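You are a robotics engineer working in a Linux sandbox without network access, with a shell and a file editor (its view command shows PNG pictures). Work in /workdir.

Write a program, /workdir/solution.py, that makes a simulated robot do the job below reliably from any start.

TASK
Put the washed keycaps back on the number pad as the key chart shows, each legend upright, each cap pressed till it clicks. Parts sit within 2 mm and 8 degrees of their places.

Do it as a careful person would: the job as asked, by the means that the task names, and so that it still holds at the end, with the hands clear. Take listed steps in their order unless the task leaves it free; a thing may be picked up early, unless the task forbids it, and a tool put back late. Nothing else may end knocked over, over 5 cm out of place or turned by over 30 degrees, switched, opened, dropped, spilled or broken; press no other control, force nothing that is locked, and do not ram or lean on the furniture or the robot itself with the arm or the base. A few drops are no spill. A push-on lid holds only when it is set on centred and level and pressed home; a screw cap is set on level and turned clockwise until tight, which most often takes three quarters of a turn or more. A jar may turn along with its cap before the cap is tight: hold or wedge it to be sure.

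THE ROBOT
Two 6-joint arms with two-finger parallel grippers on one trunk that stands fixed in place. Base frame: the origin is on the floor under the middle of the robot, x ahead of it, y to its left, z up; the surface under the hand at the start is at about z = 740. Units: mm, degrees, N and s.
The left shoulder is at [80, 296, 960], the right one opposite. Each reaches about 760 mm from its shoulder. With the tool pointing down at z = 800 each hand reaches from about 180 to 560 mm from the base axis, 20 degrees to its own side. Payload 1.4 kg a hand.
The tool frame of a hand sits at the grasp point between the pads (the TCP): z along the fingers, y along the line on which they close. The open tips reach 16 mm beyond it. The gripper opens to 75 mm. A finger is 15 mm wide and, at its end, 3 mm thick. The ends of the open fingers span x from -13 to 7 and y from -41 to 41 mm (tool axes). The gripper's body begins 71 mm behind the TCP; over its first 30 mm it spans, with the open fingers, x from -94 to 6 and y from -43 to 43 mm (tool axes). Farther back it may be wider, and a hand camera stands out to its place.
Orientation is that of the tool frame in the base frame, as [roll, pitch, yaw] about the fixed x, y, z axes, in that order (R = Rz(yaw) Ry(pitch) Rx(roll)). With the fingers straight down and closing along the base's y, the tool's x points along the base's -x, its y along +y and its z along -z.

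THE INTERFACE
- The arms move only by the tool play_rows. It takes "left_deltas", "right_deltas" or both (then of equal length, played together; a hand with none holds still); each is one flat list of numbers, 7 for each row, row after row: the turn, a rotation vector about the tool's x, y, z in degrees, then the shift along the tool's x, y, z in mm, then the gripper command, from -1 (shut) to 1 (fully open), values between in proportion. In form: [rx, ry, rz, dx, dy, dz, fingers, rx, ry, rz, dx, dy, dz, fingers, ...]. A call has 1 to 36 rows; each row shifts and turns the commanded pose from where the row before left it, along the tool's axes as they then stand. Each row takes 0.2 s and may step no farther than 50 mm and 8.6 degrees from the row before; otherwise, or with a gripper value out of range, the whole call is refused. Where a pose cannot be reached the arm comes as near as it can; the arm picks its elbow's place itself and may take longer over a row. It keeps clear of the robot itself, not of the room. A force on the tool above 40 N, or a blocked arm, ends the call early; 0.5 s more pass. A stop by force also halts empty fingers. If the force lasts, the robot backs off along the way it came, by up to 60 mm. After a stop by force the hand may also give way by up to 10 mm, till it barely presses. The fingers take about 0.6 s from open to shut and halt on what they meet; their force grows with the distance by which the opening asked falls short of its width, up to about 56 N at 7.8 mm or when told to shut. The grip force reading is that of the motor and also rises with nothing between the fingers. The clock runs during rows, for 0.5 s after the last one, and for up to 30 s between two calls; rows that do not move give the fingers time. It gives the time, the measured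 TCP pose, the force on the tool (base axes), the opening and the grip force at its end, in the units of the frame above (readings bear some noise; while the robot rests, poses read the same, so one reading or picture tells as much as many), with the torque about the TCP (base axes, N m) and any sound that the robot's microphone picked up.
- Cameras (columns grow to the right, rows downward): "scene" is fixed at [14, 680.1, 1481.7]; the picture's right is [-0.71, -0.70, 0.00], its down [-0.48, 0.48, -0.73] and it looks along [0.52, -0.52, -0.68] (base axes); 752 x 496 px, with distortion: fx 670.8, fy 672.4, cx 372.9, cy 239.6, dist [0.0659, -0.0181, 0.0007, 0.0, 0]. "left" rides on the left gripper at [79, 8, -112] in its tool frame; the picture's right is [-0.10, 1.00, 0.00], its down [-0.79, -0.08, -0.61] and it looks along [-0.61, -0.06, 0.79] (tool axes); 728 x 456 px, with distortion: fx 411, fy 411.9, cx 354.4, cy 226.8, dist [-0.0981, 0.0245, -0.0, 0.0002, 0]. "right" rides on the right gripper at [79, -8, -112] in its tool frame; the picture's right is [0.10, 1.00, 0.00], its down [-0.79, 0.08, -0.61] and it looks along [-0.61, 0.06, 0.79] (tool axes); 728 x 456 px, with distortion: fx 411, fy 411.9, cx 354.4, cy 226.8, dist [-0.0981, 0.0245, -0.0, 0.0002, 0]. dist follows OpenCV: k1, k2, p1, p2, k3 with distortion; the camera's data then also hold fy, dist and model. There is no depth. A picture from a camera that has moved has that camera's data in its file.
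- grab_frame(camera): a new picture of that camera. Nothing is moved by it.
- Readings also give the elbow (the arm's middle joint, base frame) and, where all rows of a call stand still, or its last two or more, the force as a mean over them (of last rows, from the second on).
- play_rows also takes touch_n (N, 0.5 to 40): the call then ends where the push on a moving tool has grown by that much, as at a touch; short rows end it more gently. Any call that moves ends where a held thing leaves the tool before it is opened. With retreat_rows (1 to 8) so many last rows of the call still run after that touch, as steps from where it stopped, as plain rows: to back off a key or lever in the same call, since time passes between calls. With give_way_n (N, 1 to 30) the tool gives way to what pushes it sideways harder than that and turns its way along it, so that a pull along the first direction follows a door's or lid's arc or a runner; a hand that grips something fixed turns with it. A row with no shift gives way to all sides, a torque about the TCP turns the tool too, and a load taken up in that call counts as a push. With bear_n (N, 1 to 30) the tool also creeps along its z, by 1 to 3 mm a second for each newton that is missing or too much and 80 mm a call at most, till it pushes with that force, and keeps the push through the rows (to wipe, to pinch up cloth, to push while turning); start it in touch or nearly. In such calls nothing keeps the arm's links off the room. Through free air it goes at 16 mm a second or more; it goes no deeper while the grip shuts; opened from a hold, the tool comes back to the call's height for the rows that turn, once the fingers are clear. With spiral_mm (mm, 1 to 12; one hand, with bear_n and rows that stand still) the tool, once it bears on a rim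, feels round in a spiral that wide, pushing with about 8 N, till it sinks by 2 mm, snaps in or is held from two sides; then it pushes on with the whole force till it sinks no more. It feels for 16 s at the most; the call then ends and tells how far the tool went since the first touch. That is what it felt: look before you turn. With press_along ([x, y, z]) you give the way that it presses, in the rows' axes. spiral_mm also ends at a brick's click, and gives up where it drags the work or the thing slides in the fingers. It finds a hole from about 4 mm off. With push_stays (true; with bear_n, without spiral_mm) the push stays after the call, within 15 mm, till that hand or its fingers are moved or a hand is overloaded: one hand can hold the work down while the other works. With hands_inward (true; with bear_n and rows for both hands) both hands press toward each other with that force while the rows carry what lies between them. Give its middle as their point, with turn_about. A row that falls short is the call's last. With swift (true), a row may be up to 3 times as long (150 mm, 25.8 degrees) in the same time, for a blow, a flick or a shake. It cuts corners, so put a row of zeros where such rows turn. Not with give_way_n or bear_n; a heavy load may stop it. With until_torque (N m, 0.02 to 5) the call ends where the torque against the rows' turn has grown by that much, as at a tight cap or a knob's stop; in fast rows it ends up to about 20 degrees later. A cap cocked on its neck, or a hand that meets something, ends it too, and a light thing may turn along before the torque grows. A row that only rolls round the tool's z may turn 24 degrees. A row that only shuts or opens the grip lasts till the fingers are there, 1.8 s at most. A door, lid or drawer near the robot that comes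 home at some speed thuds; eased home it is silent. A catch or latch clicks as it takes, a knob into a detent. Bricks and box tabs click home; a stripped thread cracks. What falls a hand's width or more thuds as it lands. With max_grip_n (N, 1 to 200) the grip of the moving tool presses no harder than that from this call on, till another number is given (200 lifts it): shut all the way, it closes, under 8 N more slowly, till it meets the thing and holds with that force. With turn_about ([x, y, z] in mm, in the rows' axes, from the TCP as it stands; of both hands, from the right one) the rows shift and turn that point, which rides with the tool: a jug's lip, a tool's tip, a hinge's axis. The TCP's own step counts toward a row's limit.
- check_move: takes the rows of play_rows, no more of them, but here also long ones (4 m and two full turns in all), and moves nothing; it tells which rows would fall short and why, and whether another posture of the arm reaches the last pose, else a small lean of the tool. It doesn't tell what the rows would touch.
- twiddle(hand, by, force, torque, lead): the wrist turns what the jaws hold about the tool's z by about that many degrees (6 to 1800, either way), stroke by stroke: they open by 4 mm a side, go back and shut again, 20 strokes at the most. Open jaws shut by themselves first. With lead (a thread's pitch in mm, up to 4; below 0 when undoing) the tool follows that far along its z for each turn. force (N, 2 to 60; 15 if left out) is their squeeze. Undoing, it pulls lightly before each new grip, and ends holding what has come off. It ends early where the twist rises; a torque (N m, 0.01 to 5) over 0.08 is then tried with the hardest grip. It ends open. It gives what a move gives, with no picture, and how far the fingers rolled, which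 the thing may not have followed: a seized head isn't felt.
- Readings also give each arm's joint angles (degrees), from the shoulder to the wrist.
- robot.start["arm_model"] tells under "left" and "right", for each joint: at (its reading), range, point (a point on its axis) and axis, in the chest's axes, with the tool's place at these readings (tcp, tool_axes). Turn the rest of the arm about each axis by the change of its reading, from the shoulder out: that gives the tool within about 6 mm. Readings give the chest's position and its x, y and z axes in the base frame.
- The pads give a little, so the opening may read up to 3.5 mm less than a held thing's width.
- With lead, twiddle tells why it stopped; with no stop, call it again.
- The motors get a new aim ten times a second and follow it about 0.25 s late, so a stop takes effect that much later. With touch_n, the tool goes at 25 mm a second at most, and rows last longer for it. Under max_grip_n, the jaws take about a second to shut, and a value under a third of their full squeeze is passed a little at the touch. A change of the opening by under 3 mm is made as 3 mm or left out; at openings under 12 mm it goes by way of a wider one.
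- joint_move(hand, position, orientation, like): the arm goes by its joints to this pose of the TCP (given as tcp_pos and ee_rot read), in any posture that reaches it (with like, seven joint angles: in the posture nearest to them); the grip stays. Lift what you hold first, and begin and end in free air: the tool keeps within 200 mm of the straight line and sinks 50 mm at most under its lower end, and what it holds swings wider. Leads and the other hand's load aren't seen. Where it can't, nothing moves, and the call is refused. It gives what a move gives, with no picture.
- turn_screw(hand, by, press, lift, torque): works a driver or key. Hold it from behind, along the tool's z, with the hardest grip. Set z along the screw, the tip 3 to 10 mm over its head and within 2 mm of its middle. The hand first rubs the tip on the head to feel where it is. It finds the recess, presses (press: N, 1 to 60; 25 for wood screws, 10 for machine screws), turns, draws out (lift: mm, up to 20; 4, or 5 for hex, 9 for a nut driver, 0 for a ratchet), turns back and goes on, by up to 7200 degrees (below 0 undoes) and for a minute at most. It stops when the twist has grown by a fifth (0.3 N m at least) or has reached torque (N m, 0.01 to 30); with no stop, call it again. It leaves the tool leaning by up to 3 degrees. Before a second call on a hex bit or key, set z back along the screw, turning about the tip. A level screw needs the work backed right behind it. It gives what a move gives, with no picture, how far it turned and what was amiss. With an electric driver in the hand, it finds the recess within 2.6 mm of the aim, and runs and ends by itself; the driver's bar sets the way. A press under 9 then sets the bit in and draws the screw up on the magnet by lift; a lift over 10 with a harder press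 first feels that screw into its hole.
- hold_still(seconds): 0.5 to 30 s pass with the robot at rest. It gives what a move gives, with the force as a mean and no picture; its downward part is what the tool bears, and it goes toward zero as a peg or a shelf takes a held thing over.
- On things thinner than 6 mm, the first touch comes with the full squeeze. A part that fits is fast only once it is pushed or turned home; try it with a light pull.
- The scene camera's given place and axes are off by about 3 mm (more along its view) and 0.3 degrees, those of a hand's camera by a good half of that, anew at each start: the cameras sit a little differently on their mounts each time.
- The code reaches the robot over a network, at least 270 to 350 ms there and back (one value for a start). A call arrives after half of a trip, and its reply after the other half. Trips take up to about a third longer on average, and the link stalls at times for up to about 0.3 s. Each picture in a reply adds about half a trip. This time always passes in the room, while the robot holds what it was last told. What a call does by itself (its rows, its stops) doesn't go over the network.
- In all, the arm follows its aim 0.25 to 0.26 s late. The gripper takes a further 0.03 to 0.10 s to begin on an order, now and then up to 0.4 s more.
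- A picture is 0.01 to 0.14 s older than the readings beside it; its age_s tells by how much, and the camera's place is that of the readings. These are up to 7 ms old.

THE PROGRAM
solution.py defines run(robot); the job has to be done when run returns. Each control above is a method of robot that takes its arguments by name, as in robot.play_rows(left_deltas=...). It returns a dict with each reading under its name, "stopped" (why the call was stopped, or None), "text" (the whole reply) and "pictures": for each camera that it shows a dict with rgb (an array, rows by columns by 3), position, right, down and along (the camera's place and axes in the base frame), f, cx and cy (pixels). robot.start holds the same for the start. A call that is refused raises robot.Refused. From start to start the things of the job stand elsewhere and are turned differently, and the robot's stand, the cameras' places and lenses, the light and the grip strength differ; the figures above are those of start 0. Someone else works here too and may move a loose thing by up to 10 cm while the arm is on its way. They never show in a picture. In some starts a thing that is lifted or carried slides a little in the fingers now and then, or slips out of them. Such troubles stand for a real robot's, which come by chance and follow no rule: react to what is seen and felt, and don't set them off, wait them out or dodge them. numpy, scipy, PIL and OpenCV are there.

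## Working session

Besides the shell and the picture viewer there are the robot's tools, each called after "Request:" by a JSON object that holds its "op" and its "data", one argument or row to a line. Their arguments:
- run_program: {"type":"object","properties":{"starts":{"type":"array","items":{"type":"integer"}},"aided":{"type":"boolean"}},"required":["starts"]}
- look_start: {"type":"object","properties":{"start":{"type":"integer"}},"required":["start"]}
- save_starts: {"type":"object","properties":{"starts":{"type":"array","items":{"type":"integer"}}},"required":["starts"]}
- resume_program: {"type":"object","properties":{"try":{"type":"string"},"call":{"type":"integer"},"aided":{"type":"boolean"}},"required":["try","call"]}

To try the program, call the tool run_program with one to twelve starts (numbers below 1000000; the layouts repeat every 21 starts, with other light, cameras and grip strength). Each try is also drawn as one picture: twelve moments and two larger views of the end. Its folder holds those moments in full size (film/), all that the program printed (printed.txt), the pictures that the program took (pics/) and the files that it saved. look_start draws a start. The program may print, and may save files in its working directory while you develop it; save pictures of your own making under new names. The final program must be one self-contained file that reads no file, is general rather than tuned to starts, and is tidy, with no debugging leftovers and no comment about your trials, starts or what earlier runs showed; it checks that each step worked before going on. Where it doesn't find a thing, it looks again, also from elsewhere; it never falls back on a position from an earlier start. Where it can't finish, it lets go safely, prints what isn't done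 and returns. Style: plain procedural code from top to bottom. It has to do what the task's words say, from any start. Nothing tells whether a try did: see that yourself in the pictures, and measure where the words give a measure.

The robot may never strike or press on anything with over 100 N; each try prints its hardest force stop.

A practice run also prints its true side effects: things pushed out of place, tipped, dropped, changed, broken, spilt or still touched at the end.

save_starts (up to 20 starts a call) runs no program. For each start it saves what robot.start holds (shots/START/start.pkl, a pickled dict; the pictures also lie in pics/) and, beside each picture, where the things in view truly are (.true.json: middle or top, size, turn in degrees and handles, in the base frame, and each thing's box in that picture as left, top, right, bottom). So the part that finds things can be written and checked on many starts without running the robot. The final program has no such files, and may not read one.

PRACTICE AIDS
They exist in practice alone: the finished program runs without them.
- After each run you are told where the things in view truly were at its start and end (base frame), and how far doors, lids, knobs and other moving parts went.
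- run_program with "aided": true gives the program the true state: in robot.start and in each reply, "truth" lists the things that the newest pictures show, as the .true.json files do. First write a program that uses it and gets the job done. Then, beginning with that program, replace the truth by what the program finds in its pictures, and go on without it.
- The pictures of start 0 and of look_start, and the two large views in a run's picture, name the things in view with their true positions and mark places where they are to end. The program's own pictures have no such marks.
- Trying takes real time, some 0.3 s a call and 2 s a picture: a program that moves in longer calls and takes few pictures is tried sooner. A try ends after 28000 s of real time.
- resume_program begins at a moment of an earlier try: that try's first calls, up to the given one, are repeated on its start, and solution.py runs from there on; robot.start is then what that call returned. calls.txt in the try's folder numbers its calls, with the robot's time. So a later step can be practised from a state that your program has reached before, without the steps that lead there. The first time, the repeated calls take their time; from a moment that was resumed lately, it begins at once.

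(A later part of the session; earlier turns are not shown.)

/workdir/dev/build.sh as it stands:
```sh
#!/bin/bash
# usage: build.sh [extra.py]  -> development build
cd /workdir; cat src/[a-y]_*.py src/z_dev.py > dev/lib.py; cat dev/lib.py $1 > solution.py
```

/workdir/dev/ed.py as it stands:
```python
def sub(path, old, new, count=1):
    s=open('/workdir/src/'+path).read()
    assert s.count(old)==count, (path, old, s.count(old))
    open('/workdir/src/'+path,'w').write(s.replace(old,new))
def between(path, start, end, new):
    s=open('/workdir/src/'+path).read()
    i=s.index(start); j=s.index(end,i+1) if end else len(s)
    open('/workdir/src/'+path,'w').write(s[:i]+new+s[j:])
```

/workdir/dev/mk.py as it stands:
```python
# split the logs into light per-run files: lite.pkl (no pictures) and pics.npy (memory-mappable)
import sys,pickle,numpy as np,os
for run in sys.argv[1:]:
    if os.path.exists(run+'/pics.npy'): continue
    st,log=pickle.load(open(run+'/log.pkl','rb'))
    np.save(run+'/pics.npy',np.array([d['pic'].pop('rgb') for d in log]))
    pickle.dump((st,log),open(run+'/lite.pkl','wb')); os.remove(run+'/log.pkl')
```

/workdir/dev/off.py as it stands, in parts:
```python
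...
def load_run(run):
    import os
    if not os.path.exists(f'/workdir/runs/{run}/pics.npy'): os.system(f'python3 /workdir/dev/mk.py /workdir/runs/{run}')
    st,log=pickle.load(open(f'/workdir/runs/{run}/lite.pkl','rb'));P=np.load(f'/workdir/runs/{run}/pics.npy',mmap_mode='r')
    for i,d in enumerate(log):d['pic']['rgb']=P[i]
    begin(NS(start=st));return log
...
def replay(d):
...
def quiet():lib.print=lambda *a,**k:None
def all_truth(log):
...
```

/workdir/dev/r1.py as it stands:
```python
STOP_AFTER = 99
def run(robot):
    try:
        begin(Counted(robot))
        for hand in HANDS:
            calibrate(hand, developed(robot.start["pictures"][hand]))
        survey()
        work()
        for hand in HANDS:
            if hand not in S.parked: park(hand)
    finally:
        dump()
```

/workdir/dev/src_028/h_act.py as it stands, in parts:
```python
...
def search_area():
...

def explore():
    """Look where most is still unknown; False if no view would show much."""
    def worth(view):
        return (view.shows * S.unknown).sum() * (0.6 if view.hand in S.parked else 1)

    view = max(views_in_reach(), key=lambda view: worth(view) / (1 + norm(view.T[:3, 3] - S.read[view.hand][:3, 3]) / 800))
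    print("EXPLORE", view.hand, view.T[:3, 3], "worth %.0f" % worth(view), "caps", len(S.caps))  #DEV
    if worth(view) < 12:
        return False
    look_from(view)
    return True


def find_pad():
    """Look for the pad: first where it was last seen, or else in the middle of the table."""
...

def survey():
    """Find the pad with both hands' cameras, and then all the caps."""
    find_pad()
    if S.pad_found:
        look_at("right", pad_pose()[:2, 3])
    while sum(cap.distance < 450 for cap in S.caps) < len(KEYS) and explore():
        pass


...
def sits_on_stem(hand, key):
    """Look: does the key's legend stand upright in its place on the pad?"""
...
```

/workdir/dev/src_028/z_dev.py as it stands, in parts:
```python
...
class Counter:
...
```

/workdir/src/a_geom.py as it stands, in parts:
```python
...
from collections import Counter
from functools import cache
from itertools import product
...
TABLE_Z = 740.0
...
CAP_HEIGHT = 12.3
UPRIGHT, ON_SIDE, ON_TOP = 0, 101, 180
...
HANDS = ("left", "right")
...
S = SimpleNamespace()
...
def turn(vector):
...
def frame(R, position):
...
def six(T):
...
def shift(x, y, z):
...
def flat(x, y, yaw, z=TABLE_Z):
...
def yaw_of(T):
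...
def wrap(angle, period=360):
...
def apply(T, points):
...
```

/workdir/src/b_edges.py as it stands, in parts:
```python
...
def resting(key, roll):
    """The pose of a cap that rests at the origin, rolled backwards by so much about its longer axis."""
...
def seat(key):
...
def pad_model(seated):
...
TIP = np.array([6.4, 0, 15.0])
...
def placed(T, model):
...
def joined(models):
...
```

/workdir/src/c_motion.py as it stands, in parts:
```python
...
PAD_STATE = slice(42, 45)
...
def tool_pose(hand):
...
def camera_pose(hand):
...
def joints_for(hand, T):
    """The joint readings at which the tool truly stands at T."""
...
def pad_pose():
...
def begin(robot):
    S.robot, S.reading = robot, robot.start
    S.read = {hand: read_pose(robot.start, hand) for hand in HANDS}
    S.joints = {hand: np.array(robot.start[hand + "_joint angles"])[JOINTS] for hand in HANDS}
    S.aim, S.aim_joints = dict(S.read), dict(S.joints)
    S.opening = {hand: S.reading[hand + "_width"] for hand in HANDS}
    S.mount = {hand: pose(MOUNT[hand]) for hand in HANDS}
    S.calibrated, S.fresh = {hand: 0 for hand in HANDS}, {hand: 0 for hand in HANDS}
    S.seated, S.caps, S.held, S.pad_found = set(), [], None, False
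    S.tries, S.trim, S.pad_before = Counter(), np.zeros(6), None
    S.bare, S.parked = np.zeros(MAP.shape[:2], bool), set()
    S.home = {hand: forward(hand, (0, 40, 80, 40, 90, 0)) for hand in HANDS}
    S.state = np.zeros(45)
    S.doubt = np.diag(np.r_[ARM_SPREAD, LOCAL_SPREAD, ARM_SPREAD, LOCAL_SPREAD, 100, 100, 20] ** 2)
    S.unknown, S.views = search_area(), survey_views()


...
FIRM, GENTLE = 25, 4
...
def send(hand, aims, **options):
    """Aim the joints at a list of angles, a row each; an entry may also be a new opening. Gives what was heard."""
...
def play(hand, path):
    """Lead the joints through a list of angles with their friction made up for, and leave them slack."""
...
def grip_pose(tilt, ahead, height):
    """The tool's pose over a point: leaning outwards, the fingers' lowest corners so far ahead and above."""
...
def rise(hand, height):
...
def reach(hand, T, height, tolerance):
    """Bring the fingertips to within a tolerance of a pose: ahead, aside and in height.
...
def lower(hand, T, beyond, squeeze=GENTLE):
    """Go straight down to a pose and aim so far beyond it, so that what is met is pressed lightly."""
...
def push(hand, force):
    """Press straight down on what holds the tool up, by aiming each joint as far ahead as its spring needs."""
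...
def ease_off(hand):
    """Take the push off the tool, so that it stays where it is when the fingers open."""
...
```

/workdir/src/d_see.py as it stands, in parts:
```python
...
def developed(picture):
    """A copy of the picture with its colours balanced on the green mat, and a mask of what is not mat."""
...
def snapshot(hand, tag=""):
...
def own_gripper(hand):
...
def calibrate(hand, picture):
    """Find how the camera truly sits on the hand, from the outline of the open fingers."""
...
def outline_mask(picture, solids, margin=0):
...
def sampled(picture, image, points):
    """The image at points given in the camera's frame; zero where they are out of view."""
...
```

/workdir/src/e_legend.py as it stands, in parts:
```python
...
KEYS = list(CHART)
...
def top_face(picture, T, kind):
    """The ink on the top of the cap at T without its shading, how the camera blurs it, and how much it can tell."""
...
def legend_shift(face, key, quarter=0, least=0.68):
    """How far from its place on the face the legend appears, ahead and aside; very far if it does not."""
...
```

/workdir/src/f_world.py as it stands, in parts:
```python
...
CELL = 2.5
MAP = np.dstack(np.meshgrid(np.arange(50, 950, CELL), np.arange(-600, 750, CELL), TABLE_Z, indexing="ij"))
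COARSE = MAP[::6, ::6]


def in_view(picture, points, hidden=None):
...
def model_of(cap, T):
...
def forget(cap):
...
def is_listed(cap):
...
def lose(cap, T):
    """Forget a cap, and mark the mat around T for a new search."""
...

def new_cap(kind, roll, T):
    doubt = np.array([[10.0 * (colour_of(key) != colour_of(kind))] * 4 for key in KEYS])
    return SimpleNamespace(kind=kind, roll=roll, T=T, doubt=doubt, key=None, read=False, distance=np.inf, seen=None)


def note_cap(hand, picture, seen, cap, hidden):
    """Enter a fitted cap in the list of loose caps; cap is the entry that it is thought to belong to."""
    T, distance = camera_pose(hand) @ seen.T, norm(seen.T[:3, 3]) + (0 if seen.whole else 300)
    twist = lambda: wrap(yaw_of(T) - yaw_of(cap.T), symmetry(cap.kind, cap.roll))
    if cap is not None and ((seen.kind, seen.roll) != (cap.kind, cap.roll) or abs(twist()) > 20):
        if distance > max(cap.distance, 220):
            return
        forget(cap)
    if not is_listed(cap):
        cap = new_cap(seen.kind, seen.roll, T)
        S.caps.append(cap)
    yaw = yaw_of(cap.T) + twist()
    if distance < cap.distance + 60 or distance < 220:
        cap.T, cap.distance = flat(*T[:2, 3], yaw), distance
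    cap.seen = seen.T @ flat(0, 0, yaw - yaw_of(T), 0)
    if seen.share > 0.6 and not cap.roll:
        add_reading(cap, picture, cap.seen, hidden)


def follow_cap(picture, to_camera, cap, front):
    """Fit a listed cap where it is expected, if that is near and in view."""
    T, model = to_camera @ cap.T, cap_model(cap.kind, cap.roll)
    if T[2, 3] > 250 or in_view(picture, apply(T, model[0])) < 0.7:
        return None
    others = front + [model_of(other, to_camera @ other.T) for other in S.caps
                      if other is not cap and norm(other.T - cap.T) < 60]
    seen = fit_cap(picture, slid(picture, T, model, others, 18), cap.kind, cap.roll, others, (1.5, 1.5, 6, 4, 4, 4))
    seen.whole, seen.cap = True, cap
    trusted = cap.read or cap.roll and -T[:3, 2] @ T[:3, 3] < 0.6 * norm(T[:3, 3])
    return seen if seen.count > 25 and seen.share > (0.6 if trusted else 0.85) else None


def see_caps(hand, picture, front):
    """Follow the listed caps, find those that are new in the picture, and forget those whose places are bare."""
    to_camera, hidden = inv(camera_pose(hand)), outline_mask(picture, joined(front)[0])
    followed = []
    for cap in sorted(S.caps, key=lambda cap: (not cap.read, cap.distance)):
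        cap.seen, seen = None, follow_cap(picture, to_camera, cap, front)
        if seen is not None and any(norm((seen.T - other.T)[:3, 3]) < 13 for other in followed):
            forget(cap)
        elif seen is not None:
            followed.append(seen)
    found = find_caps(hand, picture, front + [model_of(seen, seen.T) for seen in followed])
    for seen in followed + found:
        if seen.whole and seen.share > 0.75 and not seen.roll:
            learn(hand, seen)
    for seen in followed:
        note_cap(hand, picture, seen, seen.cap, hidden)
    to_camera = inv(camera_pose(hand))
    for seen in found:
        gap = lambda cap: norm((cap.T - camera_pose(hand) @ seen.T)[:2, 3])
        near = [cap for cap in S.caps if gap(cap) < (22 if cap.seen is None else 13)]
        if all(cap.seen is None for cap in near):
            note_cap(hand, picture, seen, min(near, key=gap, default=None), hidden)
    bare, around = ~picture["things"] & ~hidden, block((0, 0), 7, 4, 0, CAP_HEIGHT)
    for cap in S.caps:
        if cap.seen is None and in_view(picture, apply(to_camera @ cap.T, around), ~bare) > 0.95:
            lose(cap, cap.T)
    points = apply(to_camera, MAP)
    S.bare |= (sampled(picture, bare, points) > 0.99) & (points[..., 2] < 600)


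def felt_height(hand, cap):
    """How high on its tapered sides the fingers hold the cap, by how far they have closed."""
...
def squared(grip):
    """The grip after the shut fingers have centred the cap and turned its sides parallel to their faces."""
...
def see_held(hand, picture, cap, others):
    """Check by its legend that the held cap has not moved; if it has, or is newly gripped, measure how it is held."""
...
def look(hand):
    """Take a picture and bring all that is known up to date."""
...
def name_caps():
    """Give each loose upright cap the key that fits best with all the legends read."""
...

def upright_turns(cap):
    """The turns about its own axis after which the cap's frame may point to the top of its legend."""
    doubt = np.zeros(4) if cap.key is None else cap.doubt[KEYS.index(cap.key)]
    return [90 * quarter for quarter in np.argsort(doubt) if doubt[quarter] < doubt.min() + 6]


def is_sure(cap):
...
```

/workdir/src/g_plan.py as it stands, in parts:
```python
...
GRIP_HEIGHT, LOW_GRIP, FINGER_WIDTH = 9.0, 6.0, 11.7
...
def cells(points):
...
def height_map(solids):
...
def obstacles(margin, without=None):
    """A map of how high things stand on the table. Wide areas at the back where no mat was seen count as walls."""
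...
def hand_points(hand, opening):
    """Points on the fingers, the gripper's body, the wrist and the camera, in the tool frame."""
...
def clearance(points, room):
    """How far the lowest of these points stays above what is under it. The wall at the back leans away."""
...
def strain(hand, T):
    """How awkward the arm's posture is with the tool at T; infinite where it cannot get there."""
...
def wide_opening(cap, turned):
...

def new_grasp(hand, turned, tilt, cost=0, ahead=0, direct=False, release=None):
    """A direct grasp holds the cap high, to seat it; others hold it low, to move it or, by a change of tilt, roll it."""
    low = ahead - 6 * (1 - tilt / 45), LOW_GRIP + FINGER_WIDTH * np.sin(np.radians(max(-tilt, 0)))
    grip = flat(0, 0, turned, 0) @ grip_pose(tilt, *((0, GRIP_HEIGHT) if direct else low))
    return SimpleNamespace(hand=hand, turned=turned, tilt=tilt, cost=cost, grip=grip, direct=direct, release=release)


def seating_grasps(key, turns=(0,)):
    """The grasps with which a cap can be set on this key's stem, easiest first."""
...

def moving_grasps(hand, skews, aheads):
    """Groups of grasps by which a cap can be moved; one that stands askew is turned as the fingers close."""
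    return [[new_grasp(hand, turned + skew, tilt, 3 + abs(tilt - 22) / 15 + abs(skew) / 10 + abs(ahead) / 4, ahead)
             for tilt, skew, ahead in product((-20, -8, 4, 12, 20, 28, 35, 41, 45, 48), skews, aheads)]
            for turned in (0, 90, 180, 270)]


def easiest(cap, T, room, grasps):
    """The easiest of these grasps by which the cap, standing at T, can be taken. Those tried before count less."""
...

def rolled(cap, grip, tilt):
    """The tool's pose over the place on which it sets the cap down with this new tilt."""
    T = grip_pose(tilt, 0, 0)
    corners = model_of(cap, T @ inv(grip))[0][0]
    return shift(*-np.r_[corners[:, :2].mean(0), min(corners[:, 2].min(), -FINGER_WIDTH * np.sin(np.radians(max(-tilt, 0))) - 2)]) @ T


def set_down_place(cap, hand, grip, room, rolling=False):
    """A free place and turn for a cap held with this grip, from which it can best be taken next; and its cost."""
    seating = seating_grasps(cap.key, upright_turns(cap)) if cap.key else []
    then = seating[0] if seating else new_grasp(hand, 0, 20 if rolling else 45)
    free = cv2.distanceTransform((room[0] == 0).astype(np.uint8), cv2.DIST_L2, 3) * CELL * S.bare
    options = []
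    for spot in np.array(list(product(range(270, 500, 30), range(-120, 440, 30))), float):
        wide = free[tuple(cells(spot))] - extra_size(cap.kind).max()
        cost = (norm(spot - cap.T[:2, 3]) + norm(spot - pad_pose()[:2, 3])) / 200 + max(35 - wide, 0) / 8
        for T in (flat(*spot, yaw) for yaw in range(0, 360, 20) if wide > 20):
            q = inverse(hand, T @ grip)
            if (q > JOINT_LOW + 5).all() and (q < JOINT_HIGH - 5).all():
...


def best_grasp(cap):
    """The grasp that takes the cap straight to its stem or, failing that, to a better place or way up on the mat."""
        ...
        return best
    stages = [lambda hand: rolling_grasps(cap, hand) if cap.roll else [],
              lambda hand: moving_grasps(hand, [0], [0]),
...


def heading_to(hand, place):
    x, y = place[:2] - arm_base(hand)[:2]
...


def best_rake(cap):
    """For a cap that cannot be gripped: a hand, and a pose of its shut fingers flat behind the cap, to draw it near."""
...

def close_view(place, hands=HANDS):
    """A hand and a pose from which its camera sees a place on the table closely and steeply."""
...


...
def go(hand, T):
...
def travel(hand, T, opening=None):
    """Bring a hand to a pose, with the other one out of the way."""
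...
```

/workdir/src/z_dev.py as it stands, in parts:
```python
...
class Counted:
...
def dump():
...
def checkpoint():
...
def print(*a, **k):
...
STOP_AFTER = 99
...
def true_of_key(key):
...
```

```bash
cd /workdir && python3 - <<'EOF'
import sys; sys.path.insert(0,'/workdir/dev')
from ed import *
p='g_plan.py'
between(p,'    stages = [lambda','def heading_to','''    stages = [partial(rolling_grasps, cap)] if cap.roll else []
    stages += [partial(moving_grasps, [0], [0]), partial(moving_grasps, (0, 14, -14, 28, -28), (0, 4, -7))]
    for stage in stages:
        for grasp in (easiest(cap, cap.T, room, group) for hand in HANDS for group in stage(hand)):
            if grasp is not None:
                grasp.cost += set_down_place(cap, grasp.hand, squared(grasp.grip), room, grasp.release)[0]
                best = grasp if grasp.cost < (np.inf if best is None else best.cost) else best
        if best is not None:
            return best
    return None


''')
sub(p,'def moving_grasps(hand, skews, aheads):','def moving_grasps(skews, aheads, hand):')
sub('a_geom.py','import cache','import cache, partial')
between(p,'def rolled','    options = []\n    for spot','''def rolled(cap, grip, tilt):
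    """The tool's pose over the place on which it sets the cap down, if it changes to this tilt."""
    if tilt is None:
        return grip
    T = grip_pose(tilt, 0, 0)
    corners = model_of(cap, T @ inv(grip))[0][0]
    return shift(*-corners[:, :2].mean(0), max(-corners[:, 2].min(), heel(tilt) + 2)) @ T


def set_down_place(cap, hand, grip, room, release):
    """The cost and the pose of a free place for a cap held with this grip, from which it can best be taken next."""
    seating = seating_grasps(cap.key, upright_turns(cap)) if cap.key else []
    grip, then = rolled(cap, grip, release), seating[0] if seating else new_grasp(hand, 0, 45)
    free = cv2.distanceTransform((room[0] == 0).astype(np.uint8), cv2.DIST_L2, 3) * CELL * S.bare
''')
sub(p,'''    low = ahead - 6 * (1 - tilt / 45), LOW_GRIP + FINGER_WIDTH * np.sin(np.radians(max(-tilt, 0)))
''','''    low = ahead - 6 * (1 - tilt / 45), LOW_GRIP + heel(tilt)
''')
sub(p,'''def new_grasp(''','''def heel(tilt):
    """How far the fingers' other corners lie below their tips when the tool leans inwards."""
    return FINGER_WIDTH * np.sin(np.radians(max(-tilt, 0)))


def new_grasp(''')
sub(p,'''def close_view(''','''def best_pinch(points):
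    """A grasp of the thing that covers these points on the pad, with the fingertips just over the stems and keys."""
    heights = cv2.dilate(height_map(placed(pad_pose(), pad_model(S.seated))[0]), np.ones((3, 3), np.uint8))
    room, options = (np.maximum(heights, 3), obstacles(4)[1]), []
    for hand, yaw, tilt in product(HANDS, range(0, 360, 15), (8, 20)):
        along = flat(*points[:, :2].mean(0), yaw)
        T, width = along @ grip_pose(tilt, -5, 0), np.ptp(points @ along[:3, 1])
        opening = min(round(width) + 22, 70)
        floor = -min(clearance(apply(T, hand_points(hand, w)), room) for w in range(opening, int(width) - 12, -5))
        T = shift(0, 0, floor + 1.5) @ T
        cost = strain(hand, T) + floor / 2 + width / 2 + tilt / 10 + 3 * S.tries[hand, yaw // 45]
        options.append(SimpleNamespace(cost=cost, hand=hand, yaw=yaw, tilt=tilt, T=T, opening=opening))
    return min((option for option in options if option.cost < 100), key=lambda option: option.cost, default=None)


def close_view(''')

p='f_world.py'
sub(p,'''key=None, read=False, distance=np.inf, seen=None)''','''key=None, seen=None,
                           read=False, steep=False, distance=np.inf)''')
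sub(p,'''    cap.seen = seen.T @ flat(0, 0, yaw - yaw_of(T), 0)
''','''    cap.seen, cap.steep = seen.T @ flat(0, 0, yaw - yaw_of(T), 0), cap.steep or distance < 260 and is_steep(seen.T)
''')
sub(p,'''cap.roll and -T[:3, 2] @ T[:3, 3] < 0.6 * norm(T[:3, 3])''','''cap.roll and not is_steep(T)''')
sub(p,'''def new_cap(''','''def is_steep(T):
    """Does the camera look down steeply on what stands at T in its frame?"""
    return -T[:3, 2] @ T[:3, 3] > 0.65 * norm(T[:3, 3])


def is_on_pad(T):
    return S.pad_found and (abs(apply(inv(pad_pose()), T[:3, 3])[:2] - (5, 0)) < (64, 48)).all()


def new_cap(''')
sub(p,'''        if all(cap.seen is None for cap in near):''','''        if all(cap.seen is None for cap in near) and not is_on_pad(camera_pose(hand) @ seen.T):''')
sub(p,'''def upright_turns''','''def sits_on_stem(picture, key):
    """Does the key's legend stand upright in its place on the pad?"""
    return norm(legend_shift(top_face(picture, S.pad_seen @ seat(key), key), key, least=0.55)) < 2


def stem_shows(picture, key):
    points = apply(S.pad_seen @ seat(key), [[(x, y, 0) for x in (-1, 0, 1) for y in (-1, 0, 1)]])
    red, green, blue = sampled(picture, picture["rgb"], points).mean((0, 1))
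    return red > 1.5 * green and blue > 0.7 * green


def pad_from_above(hand, picture):
    """The picture of the pad as if taken from straight above, and where it shows neither the hand nor a listed cap."""
    points = apply(S.pad_seen, PAD_MAP)
    known = [own_gripper(hand)] + [model_of(cap, cap.seen) for cap in S.caps if cap.seen is not None]
    return SimpleNamespace(hand=hand, rgb=sampled(picture, picture["rgb"], points),
                           shown=sampled(picture, ~outline_mask(picture, joined(known)[0], 4), points) > 0.99,
                           things=sampled(picture, picture["things"], points) > 0.5)


def stray_points(now, before):
    """Points on whatever has come to lie on the pad between two pictures of it; None if nothing has."""
    change = norm(cv2.GaussianBlur(now.rgb - before.rgb, (0, 0), 1.5), axis=2)
    mask = ((change > 15) & now.shown & before.shown & now.things).astype(np.uint8)
    for operation, size in ((cv2.MORPH_OPEN, 3), (cv2.MORPH_CLOSE, 13), (cv2.MORPH_OPEN, 15)):
        mask = cv2.morphologyEx(mask, operation, cv2.getStructuringElement(cv2.MORPH_ELLIPSE, (size, size)))
    labels = cv2.connectedComponents(mask)[1]
    areas = np.bincount(labels.ravel(), mask.ravel()) / 4
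    print("  stray area", areas.max())  #DEV
    if areas.max() < 100:
        return None
    points, camera = PAD_MAP[labels == areas.argmax()], inv(S.pad_seen)[:3, 3]
    heights = height_map(placed(pad_pose(), pad_model(S.seated))[0])[tuple(cells(apply(pad_pose(), points)).T)]
    level = np.percentile(heights, 80) + 6
    return apply(pad_pose(), camera + (points - camera) * (level - camera[2]) / (points[0, 2] - camera[2]))


def upright_turns''')
sub(p,'''COARSE = MAP[::6, ::6]
''','''COARSE = MAP[::6, ::6]
PAD_MAP = np.dstack(np.meshgrid(np.arange(-80, 90, 0.5), np.arange(-70, 70, 0.5), 26, indexing="ij"))
''')
sub('c_motion.py','''    S.tries, S.trim, S.pad_before = Counter(), np.zeros(6), None
''','''    S.tries, S.trim, S.pad_before, S.mislaid = Counter(), np.zeros(6), None, None
''')

p='h_act.py'
between(p,'def explore','def explore','') if False else None
between(p,'def survey():',None,'''def look_closely(place, hands=HANDS):
    hand, T = close_view(place, hands)
    if hand is None:
        return None
    travel(hand, T, 75)
    return look(hand)


def view_pad(hand):
    """Look at the whole pad from above. Gives the picture if the pad was found in it."""
    picture = look_closely(pad_pose()[:3, 3], [hand])
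    return None if S.pad_seen is None else picture


def find_caps_missing():
    while sum(cap.distance < 450 for cap in S.caps) < len(KEYS) - len(S.seated) and explore():
        pass


def survey():
    """Find the pad with both hands' cameras, and note how it looks while it is bare."""
    find_pad()
    for hand in ("left", "right") if S.pad_found else ():
        picture = view_pad(hand)
        if picture is not None and S.pad_before is None:
            S.pad_before = pad_from_above(hand, picture)


# ---------------------------------------------------------------- handling a cap

def holding(hand):
    """Is the cap still between the fingers? If not, lift them clear and have it looked for."""
    if S.held is not None and (S.reading[hand + "_width"] < 9 or "left the tool" in S.reading["text"]):
        print("   DROPPED", S.held.key, true_of_key(S.held.key))  #DEV
        S.held.T = tool_pose(hand) @ shift(*TIP)
        S.mislaid, S.held = S.held, None
        lose(S.mislaid, S.mislaid.T)
        rise(hand, 25)
    return S.held is not None


def hover_over(cap, grasp):
    """Look at a cap from just above until it is clear how to take it. Gives that grasp."""
    for _ in range(3):
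        print("  hover", cap.key, grasp.hand, grasp.turned, grasp.tilt, "cost %.1f" % grasp.cost, cap.T[:2, 3], "yaw %.0f" % yaw_of(cap.T), cap.roll, grasp.release)  #DEV
        S.tries[cap.key, grasp.hand, grasp.turned, grasp.tilt] += 1
        travel(grasp.hand, shift(0, 0, 32) @ cap.T @ grasp.grip, wide_opening(cap, grasp.turned))
        key, turns = cap.key, set(upright_turns(cap))
        look(grasp.hand)
        if is_listed(cap) and cap.seen is None:
            lose(cap, cap.T)
        if not is_listed(cap) or cap.key != key:
            return None
        if turns == set(upright_turns(cap)) and easiest(cap, cap.T, obstacles(3, cap), [grasp]):
            return grasp
        grasp = best_grasp(cap)
        if grasp is None:
            break
    return None


def is_held_high(cap):
    """Is the cap held level and so high on its sides that the fingers will fit between the keys?"""
    ahead, aside, height = apply(cap.grip, TIP)
    return cap.seen is not None and 7.8 < height < 10.2 and abs(ahead + aside) < 3 and abs(cap.grip[2, 1]) < 0.1


def pick(cap, grasp):
    """Take a cap from the mat, checking in pictures where the fingers stand and then how they hold it."""
    hand, along, lift, excess = grasp.hand, flat(0, 0, grasp.turned, 0), 0, 0
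    opening, aim = wide_opening(cap, grasp.turned), apply(inv(along) @ grasp.grip, TIP)
    for attempt in range(7):
        reach(hand, shift(0, 0, lift - excess) @ cap.T @ grasp.grip, 9, (1.3, 1.5, 0.6) if grasp.direct else (1.6, 1.8, 1.1))
        look(hand)
        if not is_listed(cap) or cap.seen is None:
            break
        lift = np.clip((camera_pose(hand) @ cap.seen)[2, 3] - TABLE_Z, -4, 4)
        tip = apply(inv(S.mount[hand] @ cap.seen @ along), TIP)
        twist = wrap(yaw_of(inv(cap.T @ along) @ tool_pose(hand)) - 180)
        print("  at cap", tip - aim, "twist %.1f lift %.1f" % (twist, lift))  #DEV
        miss = np.r_[tip - aim + (0, 0, excess), twist] / ((2, 2.2, 0.9, 4) if grasp.direct else (2.5, 2.7, 1.9, 5))
        if abs(miss).max() > 1 + 0.1 * attempt:
            continue
        send(hand, [0], max_grip_n=FIRM)
        if S.reading[hand + "_width"] > 9:
            R = (inv(cap.T @ along) @ tool_pose(hand))[:3, :3]
            cap.grip, cap.mark = squared(along @ frame(R, tip - R @ TIP)), None
            print("  GRIP h %.1f felt %.1f" % (tip[2], felt_height(hand, cap)), S.reading[hand + "_finger_force"])  #DEV
            see_held(hand, snapshot(hand), cap, [own_gripper(hand)])
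            if attempt > 4 or cap.roll or (is_held_high(cap) if grasp.direct else felt_height(hand, cap) < 10):
                forget(cap)
                S.held = cap
                break
            excess = np.clip(0.7 * (felt_height(hand, cap) - tip[2]), -1.5, 1.5)
        send(hand, [opening])
    rise(hand, 22)
    return holding(hand)


def let_go(hand, opening):
    ease_off(hand)
    send(hand, [min(opening, 75)])
    S.held = None
    rise(hand, 30)


def set_down(hand, release=None):
    """Stand the held cap on a free place of the mat, turned for the next grasp; with a new tilt, roll it over."""
    cap = S.held
    for _ in range(3):
        place = set_down_place(cap, hand, cap.grip, obstacles(4), release)[1]
        if place is None:
            place, release = cap.T, None
        print("  set down", cap.key, hand, place[:2, 3], "yaw %.0f" % yaw_of(place), release)  #DEV
        travel(hand, shift(0, 0, 22) @ place @ rolled(cap, cap.grip, release))
        if not holding(hand):
            return
        if release is not None:
            cap.kind = cap.kind
        look(hand)
        if all(norm((other.T - place)[:2, 3]) > 30 for other in S.caps):
            break
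    lower(hand, place @ rolled(cap, cap.grip, release), 6)
    if not holding(hand):
        return
    let_go(hand, S.reading[hand + "_width"] + 22)
    if cap.roll:
        lose(cap, place)
        look_closely(place[:3, 3])
    else:
        cap.T, cap.distance = place, 200
        S.caps.append(cap)


def rake(cap):
    """Draw a cap that cannot be gripped nearer, with the shut fingers."""
    for _ in range(2):
        way = best_rake(cap) if is_listed(cap) else None
        if way is None:
            return
        print("  RAKE", cap.key, way.hand, "cost %.1f" % way.cost, cap.T[:2, 3], apply(way.T, TIP), way.T[:3, 2], true_of_key(cap.key))  #DEV
        travel(way.hand, shift(0, 0, 22) @ way.T, 0)
        look(way.hand)
    reach(way.hand, shift(0, 0, 14) @ way.T, 8, (2, 2, 3))
    lower(way.hand, way.T, 3)
    play(way.hand, [joints_for(way.hand, shift(*way.way * part - (0, 0, 2)) @ way.T) for part in np.linspace(0.1, 1, 10)])
    rise(way.hand, 30)
    lose(cap, cap.T)
    look_closely(cap.T[:3, 3] + way.way)


# ---------------------------------------------------------------- seating a cap

def can_seat(hand):
    """If the held cap is known for sure and held so that this hand can seat it, turn its frame upright."""
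    cap = S.held
    if cap.key is None or not is_held_high(cap) or not is_sure(cap) or not S.pad_found:
        return False
    for turned in upright_turns(cap):
        grip = flat(0, 0, -turned, 0) @ cap.grip
        if abs(wrap(yaw_of(grip) - 180)) < 20 and strain(hand, pad_pose() @ seat(cap.key) @ grip) < np.inf:
            cap.grip, cap.doubt = grip, np.roll(cap.doubt, -turned // 90, axis=1)
            cap.T, cap.mark = cap.T @ flat(0, 0, turned, 0), turn((0, 0, -turned))[:2, :2] @ cap.mark
            return True
    return False


def off_seat(hand):
    """Look, and tell how the held cap is turned and shifted from its seat."""
    look(hand)
    if S.pad_seen is None:
        return None
    off = six(inv(S.held.grip @ S.mount[hand] @ S.pad_seen @ seat(S.held.key)))
    print("  off seat", off, "F", S.reading[hand + "_force"], true_of_key(S.held.key))  #DEV
    return off


def takes_stem(hand):
    """Under a light push, has the held cap sunk as deep as only its socket allows? Distance is hard to see."""
    known = S.state, S.doubt.copy()
    off = off_seat(hand)
    S.state, S.doubt = known
    if off is None:
        return False
    ray = inv(S.pad_seen @ seat(S.held.key))[:3, 3]
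    ray, miss = ray / norm(ray), off[3:] + (0, 0, 2.0)
    return abs(miss @ ray) < 3 and norm(np.cross(miss, ray)) < 1.3


def click(hand):
    """Press harder and harder until a click is heard."""
    for force in (14, 20, 27):
        if "snap" in push(hand, force):
            print("  clicked at", force)  #DEV
            return True
        if S.reading["stopped"]:
            break
    return False


def seat_cap(hand):
    """Set the held cap on its stem and press it till it clicks. The cap stays in the hand if it misses the stem."""
    cap = S.held
    above = lambda height: pad_pose() @ shift(-0.2, 0, height) @ seat(cap.key) @ cap.grip
    travel(hand, above(25))
    mishap(hand)  #DEV
    if holding(hand):
        look(hand)
    for attempt in range(7):
        if not holding(hand) or not can_seat(hand):
            return
        reach(hand, above(16), 7, (0.8, 0.7, 2))
        off = off_seat(hand) if holding(hand) else None
        if (off is None or not is_held_high(cap) or norm(off[3:5] + (0.2, 0)) > 1.1 + 0.12 * attempt
                or norm(off[:3]) > 4 + 0.3 * attempt):
            continue
        clicked = "snap" in lower(hand, above(0), 7, FIRM)
        if clicked or holding(hand) and takes_stem(hand):
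            clicked = clicked or click(hand)
            let_go(hand, max(S.reading[hand + "_width"], 13) + 3.3)
            if clicked:
                confirm(hand, cap, True)
            else:
                S.mislaid = cap
            return
        print("  NOT SEATED")  #DEV
        if holding(hand):
            ease_off(hand)
            rise(hand, 24)


def confirm(hand, cap, clicked):
    """Check from above that a pressed cap stands on its stem, and note how the pad looks with it."""
    S.seated.add(cap.key)
    picture = view_pad(hand)
    print("  SEATED", cap.key, picture is not None and sits_on_stem(picture, cap.key), "clicked", clicked, S.match, true_of_key(cap.key))  #DEV
    if picture is None:
        S.pad_before = None
    elif sits_on_stem(picture, cap.key) or clicked and not stem_shows(picture, cap.key):
        S.pad_before = pad_from_above(hand, picture)
    else:
        S.seated.remove(cap.key)
        S.mislaid = cap


def press_from_above(cap):
    """Click a cap that sits loosely on its stem, with the tips of the shut fingers."""
    grasp = seating_grasps(cap.key)[0]
    hand, above = grasp.hand, lambda height: pad_pose() @ seat(cap.key) @ grip_pose(grasp.tilt, 0, CAP_HEIGHT + height)
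    travel(hand, above(22), 0)
    for _ in range(2):
        look(hand)
        reach(hand, above(9), 7, (1.2, 1.2, 2))
    clicked = "snap" in lower(hand, above(0), 7) or click(hand)
    print("  PRESSED", cap.key, clicked)  #DEV
    ease_off(hand)
    rise(hand, 30)
    confirm(hand, cap, clicked)


def lift_off(cap, pinch):
    """Take a stray cap off the pad and lay it on the mat."""
    hand = pinch.hand
    print("  PINCH", hand, pinch.yaw, pinch.tilt, pinch.opening, apply(pinch.T, TIP), true_of_key(cap.key))  #DEV
    S.tries[hand, pinch.yaw // 45] += 1
    on_pad = inv(pad_pose()) @ pinch.T
    travel(hand, shift(0, 0, 22) @ pinch.T, pinch.opening)
    look(hand)
    reach(hand, pad_pose() @ on_pad, 20, (2, 2, 0.8))
    send(hand, [0] * 4, max_grip_n=GENTLE)
    S.held = new_cap(cap.kind, ON_SIDE, pad_pose())
    S.held.grip, S.held.mark = grip_pose(pinch.tilt, -5, 14), None
    if holding(hand):
        rise(hand, 25)
    if holding(hand):
        set_down(hand)


def recover():
    """Deal with a cap that left the hand unseated: on its stem, elsewhere on the pad, or on the mat."""
    cap, S.mislaid = S.mislaid, None
    S.tries["mislaid"] += 1
    hand = S.pad_before.hand if S.pad_before else "left"
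    picture = view_pad(hand)
    if picture is not None and cap.key and sits_on_stem(picture, cap.key):
        return press_from_above(cap)
    points = stray_points(pad_from_above(hand, picture), S.pad_before) if picture and S.pad_before else None
    pinch = None if points is None else best_pinch(points)
    if pinch is not None:
        return lift_off(cap, pinch)
    lose(cap, cap.T)
    look_closely(cap.T[:3, 3])


# ---------------------------------------------------------------- the job

ORDER = (None, "-", "*", "/", "Num", "+", "9", "8", "7", "6", "5", "4", "Enter", "3", "2", "1", ".", "0")


def move_next_cap():
    """Do the next thing that brings a cap nearer to its stem, tipped caps first. False if nothing can be done."""
    name_caps()
    caps = [cap for cap in S.caps if (cap.key or cap.roll) and S.tries[cap.key] < (12 if cap.key else 30)]
    caps.sort(key=lambda cap: ORDER.index(cap.key))
    for cap in caps:
        if cap.roll and not cap.steep:
            cap.steep, S.tries[None] = True, S.tries[None] + 1
            look_closely(cap.T[:3, 3])
            return True
        grasp = best_grasp(cap)
        if grasp is not None:
            print("CAP", cap.key, "time %.0f" % S.reading["time_s"], true_of_key(cap.key))  #DEV
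            S.tries[cap.key] += 1
            grasp = hover_over(cap, grasp)
            if grasp is not None and pick(cap, grasp) and can_seat(grasp.hand):
                seat_cap(grasp.hand)
            if S.held is not None:
                set_down(grasp.hand, grasp.release)
            return True
        print("  no grasp for", cap.key, cap.roll, cap.T[:2, 3])  #DEV
    for cap in caps:
        if best_rake(cap) is not None:
            S.tries[cap.key] += 1
            rake(cap)
            return True
    return False


def work():
    """Seat the caps one by one; when none can be taken, search the table anew, three times at the most."""
    searches = 0
    while len(S.seated) < len(KEYS) and searches < 3:
        checkpoint()  #DEV
        if not S.pad_found:
            find_pad()
        if S.pad_found and S.mislaid is not None and S.tries["mislaid"] < 25:
            recover()
            continue
        find_caps_missing()
        if not (S.pad_found and move_next_cap()) and not explore():
            S.unknown, searches = search_area(), searches + 1
        if len(S.seated) >= STOP_AFTER:  #DEV
            break  #DEV


''')
sub(p,'''        if release is not None:
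            cap.kind = cap.kind
''','')
open('/workdir/src/z_dev.py','a').write('''MISHAPS = []
def mishap(hand):
    """dev test of the recovery code: open the fingers over the pad"""
    if MISHAPS and MISHAPS[0][0] <= len(S.seated) and S.held is not None:
        _, dx, dy, dz = MISHAPS.pop(0)
        print("  MISHAP", dx, dy, dz)
        go(hand, shift(dx, dy, dz) @ tool_pose(hand))
        send(hand, [S.reading[hand + "_width"] + 12]); send(hand, [0], max_grip_n=25)
''')
EOF
bash dev/build.sh dev/r1.py; cd dev && python3 -c "import lib"; sed -n 1,60p ../src/h_act.py
```

```text
# ---------------------------------------------------------------- searching the table

def search_area():
    reach = np.min([norm((COARSE - arm_base(hand))[..., :2], axis=2) for hand in HANDS], axis=0)
    return 1.0 * ((reach < 760) & (COARSE[..., 0] > 220) & (abs(COARSE[..., 1] - 80) < 500))


def survey_views():
    """Poses from which to look over the table, and how well each shows each part of it."""
    views = []
    for hand in HANDS:
        picture, mount = S.robot.start["pictures"][hand], pose(MOUNT[hand])
        shown = ~outline_mask(picture, apply(inv(mount), gripper_model(75)[0]), 15)
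        shown = np.pad(shown[20:-20, 20:-20], 20)
        for inward in range(-24, 41, 8):
            for radius, tilt in ((280, -15), (400, -5), (485, 14), (500, 28)):
                T = over_table(hand, -inward if hand == "left" else inward, radius, tilt, 115)
                points = apply(inv(T @ mount), COARSE)
                sharpness = np.clip((470 - norm(points, axis=2)) / 200, 0, 1)
                views.append(SimpleNamespace(hand=hand, T=T, shows=sampled(picture, shown, points) * sharpness))
    return views


def views_in_reach():
    return [view for view in S.views if strain(view.hand, view.T) < np.inf]


def look_from(view):
    travel(view.hand, view.T, 75)
    look(view.hand)
    S.unknown *= 1 - 0.85 * view.shows


def look_at(hand, place):
    """Look from where this hand sees a place on the table best."""
    near = norm(COARSE[..., :2] - place, axis=2) < 90
    look_from(max((view for view in views_in_reach() if view.hand == hand), key=lambda view: view.shows[near].sum()))


def explore():
    """Look where most is still unknown; False if no view would show much."""
    def worth(view):
        return (view.shows * S.unknown).sum() * (0.6 if view.hand in S.parked else 1)

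    view = max(views_in_reach(), key=lambda view: worth(view) / (1 + norm(view.T[:3, 3] - S.read[view.hand][:3, 3]) / 800))
    print("EXPLORE", view.hand, view.T[:3, 3], "worth %.0f" % worth(view), "caps", len(S.caps))  #DEV
    if worth(view) < 12:
        return False
    look_from(view)
    return True


def find_pad():
    """Look for the pad: first where it was last seen, or else in the middle of the table."""
    place = pad_pose()[:2, 3] if S.state[PAD_STATE].any() else COARSE[S.unknown > 0][:, :2].mean(0)
    look_at("left", place)
    S.unknown[norm(COARSE[..., :2] - place, axis=2) < 200] += 0 if S.pad_found else 1
    while not S.pad_found and explore():
        pass
```

```bash
cd /workdir && python3 - <<'EOF'
import sys; sys.path.insert(0,'/workdir/dev')
from ed import *
sub('h_act.py','''            if clicked:
                confirm(hand, cap, True)
            else:
                S.mislaid = cap
''','''            cap.T = pad_pose()
            if clicked:
                confirm(hand, cap, True)
            else:
                S.mislaid = cap
''')
EOF
bash dev/build.sh dev/r1.py
cat > dev/u1.py <<'EOF'
import sys; sys.path.insert(0,'dev')
from off import *
quiet()
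for run in sys.argv[1:]:
    log=load_run(run);th=all_truth(log[:14])
    t0=time.time();n=0
    for d in log:
        if d['r'][d['h']+'_width']<70:break
        replay(d);n+=1
    print(run,n,'pics %.1f s'%(time.time()-t0),len(S.caps),'pad',S.state[PAD_STATE],[close_view(pad_pose()[:3,3],[h])[1] is not None for h in HANDS])
    for cap in S.caps:
        t0=time.time();g=best_grasp(cap) if cap.key or cap.roll else None;t1=time.time()
        s='%s %s %s'%(g.hand[0],g.turned,g.tilt)+' %.1f'%g.cost+(' D' if g.direct else '') if g else 'NONE'
        if g is None:
            r=best_rake(cap);s+=' rake '+('%s %.1f %s %s'%(r.hand,r.cost,r.T[:3,2],apply(r.T,(0,0,15))-cap.T[:3,3]) if r else 'NONE')
        e=norm(np.array(th[cap.key]['centre'][:2])-cap.T[:2,3]) if cap.key in th else -1
        if not(g and g.direct and 0<=e<8 and not cap.roll): print('   ',cap.key,cap.roll,cap.T[:2,3].round(),'err %.0f'%e,cap.read,'%.0f'%cap.distance,s,'%.1fs %.1fs'%(t1-t0,time.time()-t1))
EOF
python3 dev/u1.py 028_start7 028_start1 028_start4 2>&1 | tail -60
```

```text
028_start7 17 pics 6.9 s 17 pad [524.44 149.99   0.49] [True, True]
    - 0 [428. 107.] err 2 True 267 l 0 20 4.6 0.6s 0.0s
    Num 0 [560. 280.] err 2 True 265 l 0 20 5.4 0.3s 0.0s
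    5 0 [593.   0.] err 2 True 330 r 0 35 6.4 0.3s 0.0s
    7 0 [744. -95.] err 1 True 393 NONE rake right 5.0 [ 0.86 -0.05 -0.5 ] [15.97 -0.93  7.  ] 0.5s 0.1s
    2 0 [508. 369.] err 1 True 274 l 270 20 5.7 0.5s 0.0s
    . 0 [ 588. -142.] err 1 True 263 r 270 28 7.2 0.4s 0.0s
    8 0 [306. 215.] err 2 True 264 l 0 20 5.4 0.7s 0.0s
    1 0 [625. 418.] err 3 True 346 l 0 28 6.1 0.2s 0.0s
028_start1 11 pics 5.3 s 18 pad [521.04 100.62   0.18] [True, True]
    7 0 [332.  75.] err 4 True 329 l 180 20 5.4 0.9s 0.0s
    8 0 [561. 232.] err 7 True 283 l 0 20 4.9 0.5s 0.0s
    . 0 [ 435. -129.] err 5 True 282 r 270 20 5.0 0.5s 0.0s
    4 0 [600. 228.] err 2 True 286 l 270 20 5.2 0.3s 0.0s
    * 0 [355. 373.] err 2 True 281 l 0 20 5.4 0.5s 0.0s
    9 0 [ 590. -210.] err 5 True 320 r 0 20 5.5 0.4s 0.0s
    5 0 [ 638. -179.] err 3 True 305 r 0 35 8.4 0.2s 0.0s
    None 0 [674. 108.] err -1 False 833 NONE rake NONE 0.0s 0.1s
028_start4 8 pics 3.8 s 20 pad [522.4  50.9   0.2] [True, True]
    8 0 [421. 127.] err 1 True 359 l 270 20 4.9 0.7s 0.0s
    7 0 [468. 161.] err 9 True 261 l 270 20 4.7 0.4s 0.0s
    * 0 [536. 215.] err 10 True 299 l 270 20 5.4 0.3s 0.0s
    . 0 [376. -91.] err -1 True 298 l 270 28 0.2 D 0.0s 0.0s
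    Enter 0 [676. 254.] err 8 True 314 l 0 45 10.4 0.2s 0.0s
    2 0 [ 480. -196.] err 2 True 272 r 270 20 4.8 0.4s 0.0s
    6 0 [518. 162.] err 7 True 353 l 180 20 6.2 0.4s 0.0s
    None 0 [307. -90.] err -1 False 584 NONE rake right 1.8 [ 0.38  0.32 -0.87] [12.19 10.36  7.  ] 0.0s 0.2s
    None 0 [ 789. -534.] err -1 False 840 NONE rake NONE 0.0s 0.1s
    None 0 [662.  21.] err -1 False 851 NONE rake NONE 0.0s 0.1s
    Num 0 [673. 326.] err 15 True 320 l -14 41 8.3 0.6s 0.0s
    + 0 [695. 328.] err 563 True 327 NONE rake NONE 0.5s 0.1s
```

```bash
cd /workdir && cat > dev/u2.py <<'EOF'
import sys; sys.path.insert(0,'dev')
from off import *
quiet()
log=load_run('028_start1')
for d in log:
    if d['r'][d['h']+'_width']<70:break
    replay(d)
rng=np.random.default_rng(int(sys.argv[1]))
for n in range(22):
    while True:
        xy=rng.uniform((280,-200),(640,400))
        if not is_on_pad(flat(*xy,0)) and norm(xy-pad_pose()[:2,3])>75 and all(norm(c.T[:2,3]-xy)>32 for c in S.caps):break
    cap=new_cap(rng.choice(['1','1','0','+']),rng.choice([ON_SIDE,ON_SIDE,ON_TOP]),flat(*xy,rng.uniform(0,360)));S.caps.append(cap)
    s='%s %d %s: '%(cap.kind,cap.roll,xy.round());t0=time.time()
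    for step in range(5):
        g=best_grasp(cap)
        if g is None: s+='NONE'+(' rake' if best_rake(cap) else '');break
        forget(cap);grip=squared(g.grip);c,place=set_down_place(cap,g.hand,grip,obstacles(4),g.release)
        T=place@rolled(cap,grip,g.release)
        s+='(%s %d %d>%s c%.0f %s) '%(g.hand[0],g.turned,g.tilt,g.release,g.cost,place[:2,3].round())
        C=T@inv(grip)@resting(cap.kind,cap.roll);ang=np.degrees(np.arccos(C[2,2]))
        if g.release is not None: s+='ang %.0f tip %.1f '%(ang,apply(T,TIP)[2]-740)
        if ang<50: s+='UP';break
        cap.roll=ON_SIDE if ang<140 else ON_TOP
        cap.T=flat(*place[:2,3],np.degrees(np.arctan2(-C[1,2],-C[0,2]))) if cap.roll==ON_SIDE else place
        S.caps.append(cap)
    forget(cap);print(s,'%.1fs'%(time.time()-t0))
EOF
python3 dev/u2.py 1
```

```text
1 101 [464. 370.]: (l 0 45>-28 c2 [390. 270.]) ang 28 tip 9.1 UP 0.3s
1 180 [392.  54.]: (l 90 -28>45 c2 [420.  60.]) ang 107 tip 2.0 (r 270 20>None c4 [420.  60.]) (l 180 -28>45 c2 [420.  60.]) ang 28 tip 2.0 UP 2.7s
+ 180 [ 478. -183.]: (r 180 45>-28 c2 [ 330. -120.]) ang 107 tip 8.3 (r 0 45>-28 c2 [ 330. -120.]) ang 28 tip 9.1 UP 0.4s
1 101 [399. 273.]: (l 180 -28>45 c2 [450. 210.]) ang 28 tip 2.0 UP 0.3s
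+ 101 [328.  42.]: (l 180 -28>45 c2 [390.  60.]) ang 28 tip 2.0 UP 0.3s
0 180 [455. 388.]: (l 180 -28>45 c2 [420. 240.]) ang 107 tip 2.0 (l 180 -24>46 c2 [420. 240.]) ang 31 tip 2.2 UP 0.7s
0 101 [475. -34.]: (r 90 12>None c6 [390.  60.]) (l 0 45>-28 c2 [390.  60.]) ang 28 tip 9.1 UP 0.6s
+ 101 [294. 117.]: (l 180 -28>45 c3 [390.  60.]) ang 28 tip 2.0 UP 0.3s
1 101 [511. 312.]: (l 270 20>None c5 [450. 210.]) (l 0 45>-28 c2 [390. 210.]) ang 28 tip 9.1 UP 0.7s
1 101 [464. 252.]: (l 180 -28>45 c3 [450. 210.]) ang 28 tip 2.0 UP 0.4s
1 101 [349. 281.]: (l 0 45>-28 c2 [390. 270.]) ang 28 tip 9.1 UP 0.4s
+ 180 [588. 317.]: (l 180 45>-28 c2 [390. 240.]) ang 107 tip 8.3 (l 0 45>-28 c2 [390. 240.]) ang 28 tip 9.1 UP 0.6s
+ 101 [ 379. -196.]: (r 180 -28>45 c2 [390. -30.]) ang 28 tip 2.0 UP 0.4s
1 101 [581. -31.]: (l 90 35>None c6 [420.  60.]) (l 0 45>-28 c3 [390. 180.]) ang 28 tip 9.1 UP 0.6s
+ 101 [570. 378.]: (l 270 20>None c6 [420. 180.]) (l 0 45>-28 c2 [390. 210.]) ang 28 tip 9.1 UP 0.9s
0 101 [602.  54.]: NONE 0.7s
1 101 [578. 331.]: (l 180 -28>45 c3 [450. 210.]) ang 28 tip 2.0 UP 0.4s
+ 180 [557. -73.]: (l 270 35>None c8 [390. -30.]) (r 0 45>-28 c3 [360. -90.]) ang 107 tip 8.3 (r 0 45>-28 c3 [360. -90.]) ang 28 tip 9.1 UP 0.8s
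1 101 [ 577. -101.]: (r 270 28>None c6 [420.  60.]) (l 180 -28>45 c2 [420.  60.]) ang 28 tip 2.0 UP 0.7s
0 101 [529. -93.]: (r 0 45>-28 c3 [360. -90.]) ang 28 tip 9.1 UP 0.3s
0 101 [374.  53.]: (l 180 -18>48 c3 [390.  60.]) ang 35 tip 3.2 UP 0.3s
0 101 [417. 235.]: (l 180 -24>46 c2 [420. 210.]) ang 31 tip 2.2 UP 0.2s/workdir/dev/u2.py:21: RuntimeWarning: invalid value encountered in arccos
  C=T@inv(grip)@resting(cap.kind,cap.roll);ang=np.degrees(np.arccos(C[2,2]))
```

```bash
cd /workdir && cat > dev/r2.py <<'EOF'
STOP_AFTER = 4
MAX_CALLS = 330
def run(robot):
    rng = np.random.default_rng(int(abs(robot.start["left_tcp_pos"][0] * 1000 + robot.start["right_tcp_pos"][1] * 10)))
    MISHAPS.extend([(0, rng.uniform(-70, -10), rng.uniform(5, 50), rng.uniform(0, 10)), (1, -130, 30, 25), (2, rng.uniform(-6, 6), rng.uniform(-6, 6), -5), (3, rng.uniform(-20, 0), rng.uniform(-25, 0), 0)])
    try:
        begin(Counted(robot))
        for hand in HANDS:
            calibrate(hand, developed(robot.start["pictures"][hand]))
        survey()
        work()
    finally:
        dump()
EOF
bash dev/build.sh dev/r2.py
```

```text
(no output)
```

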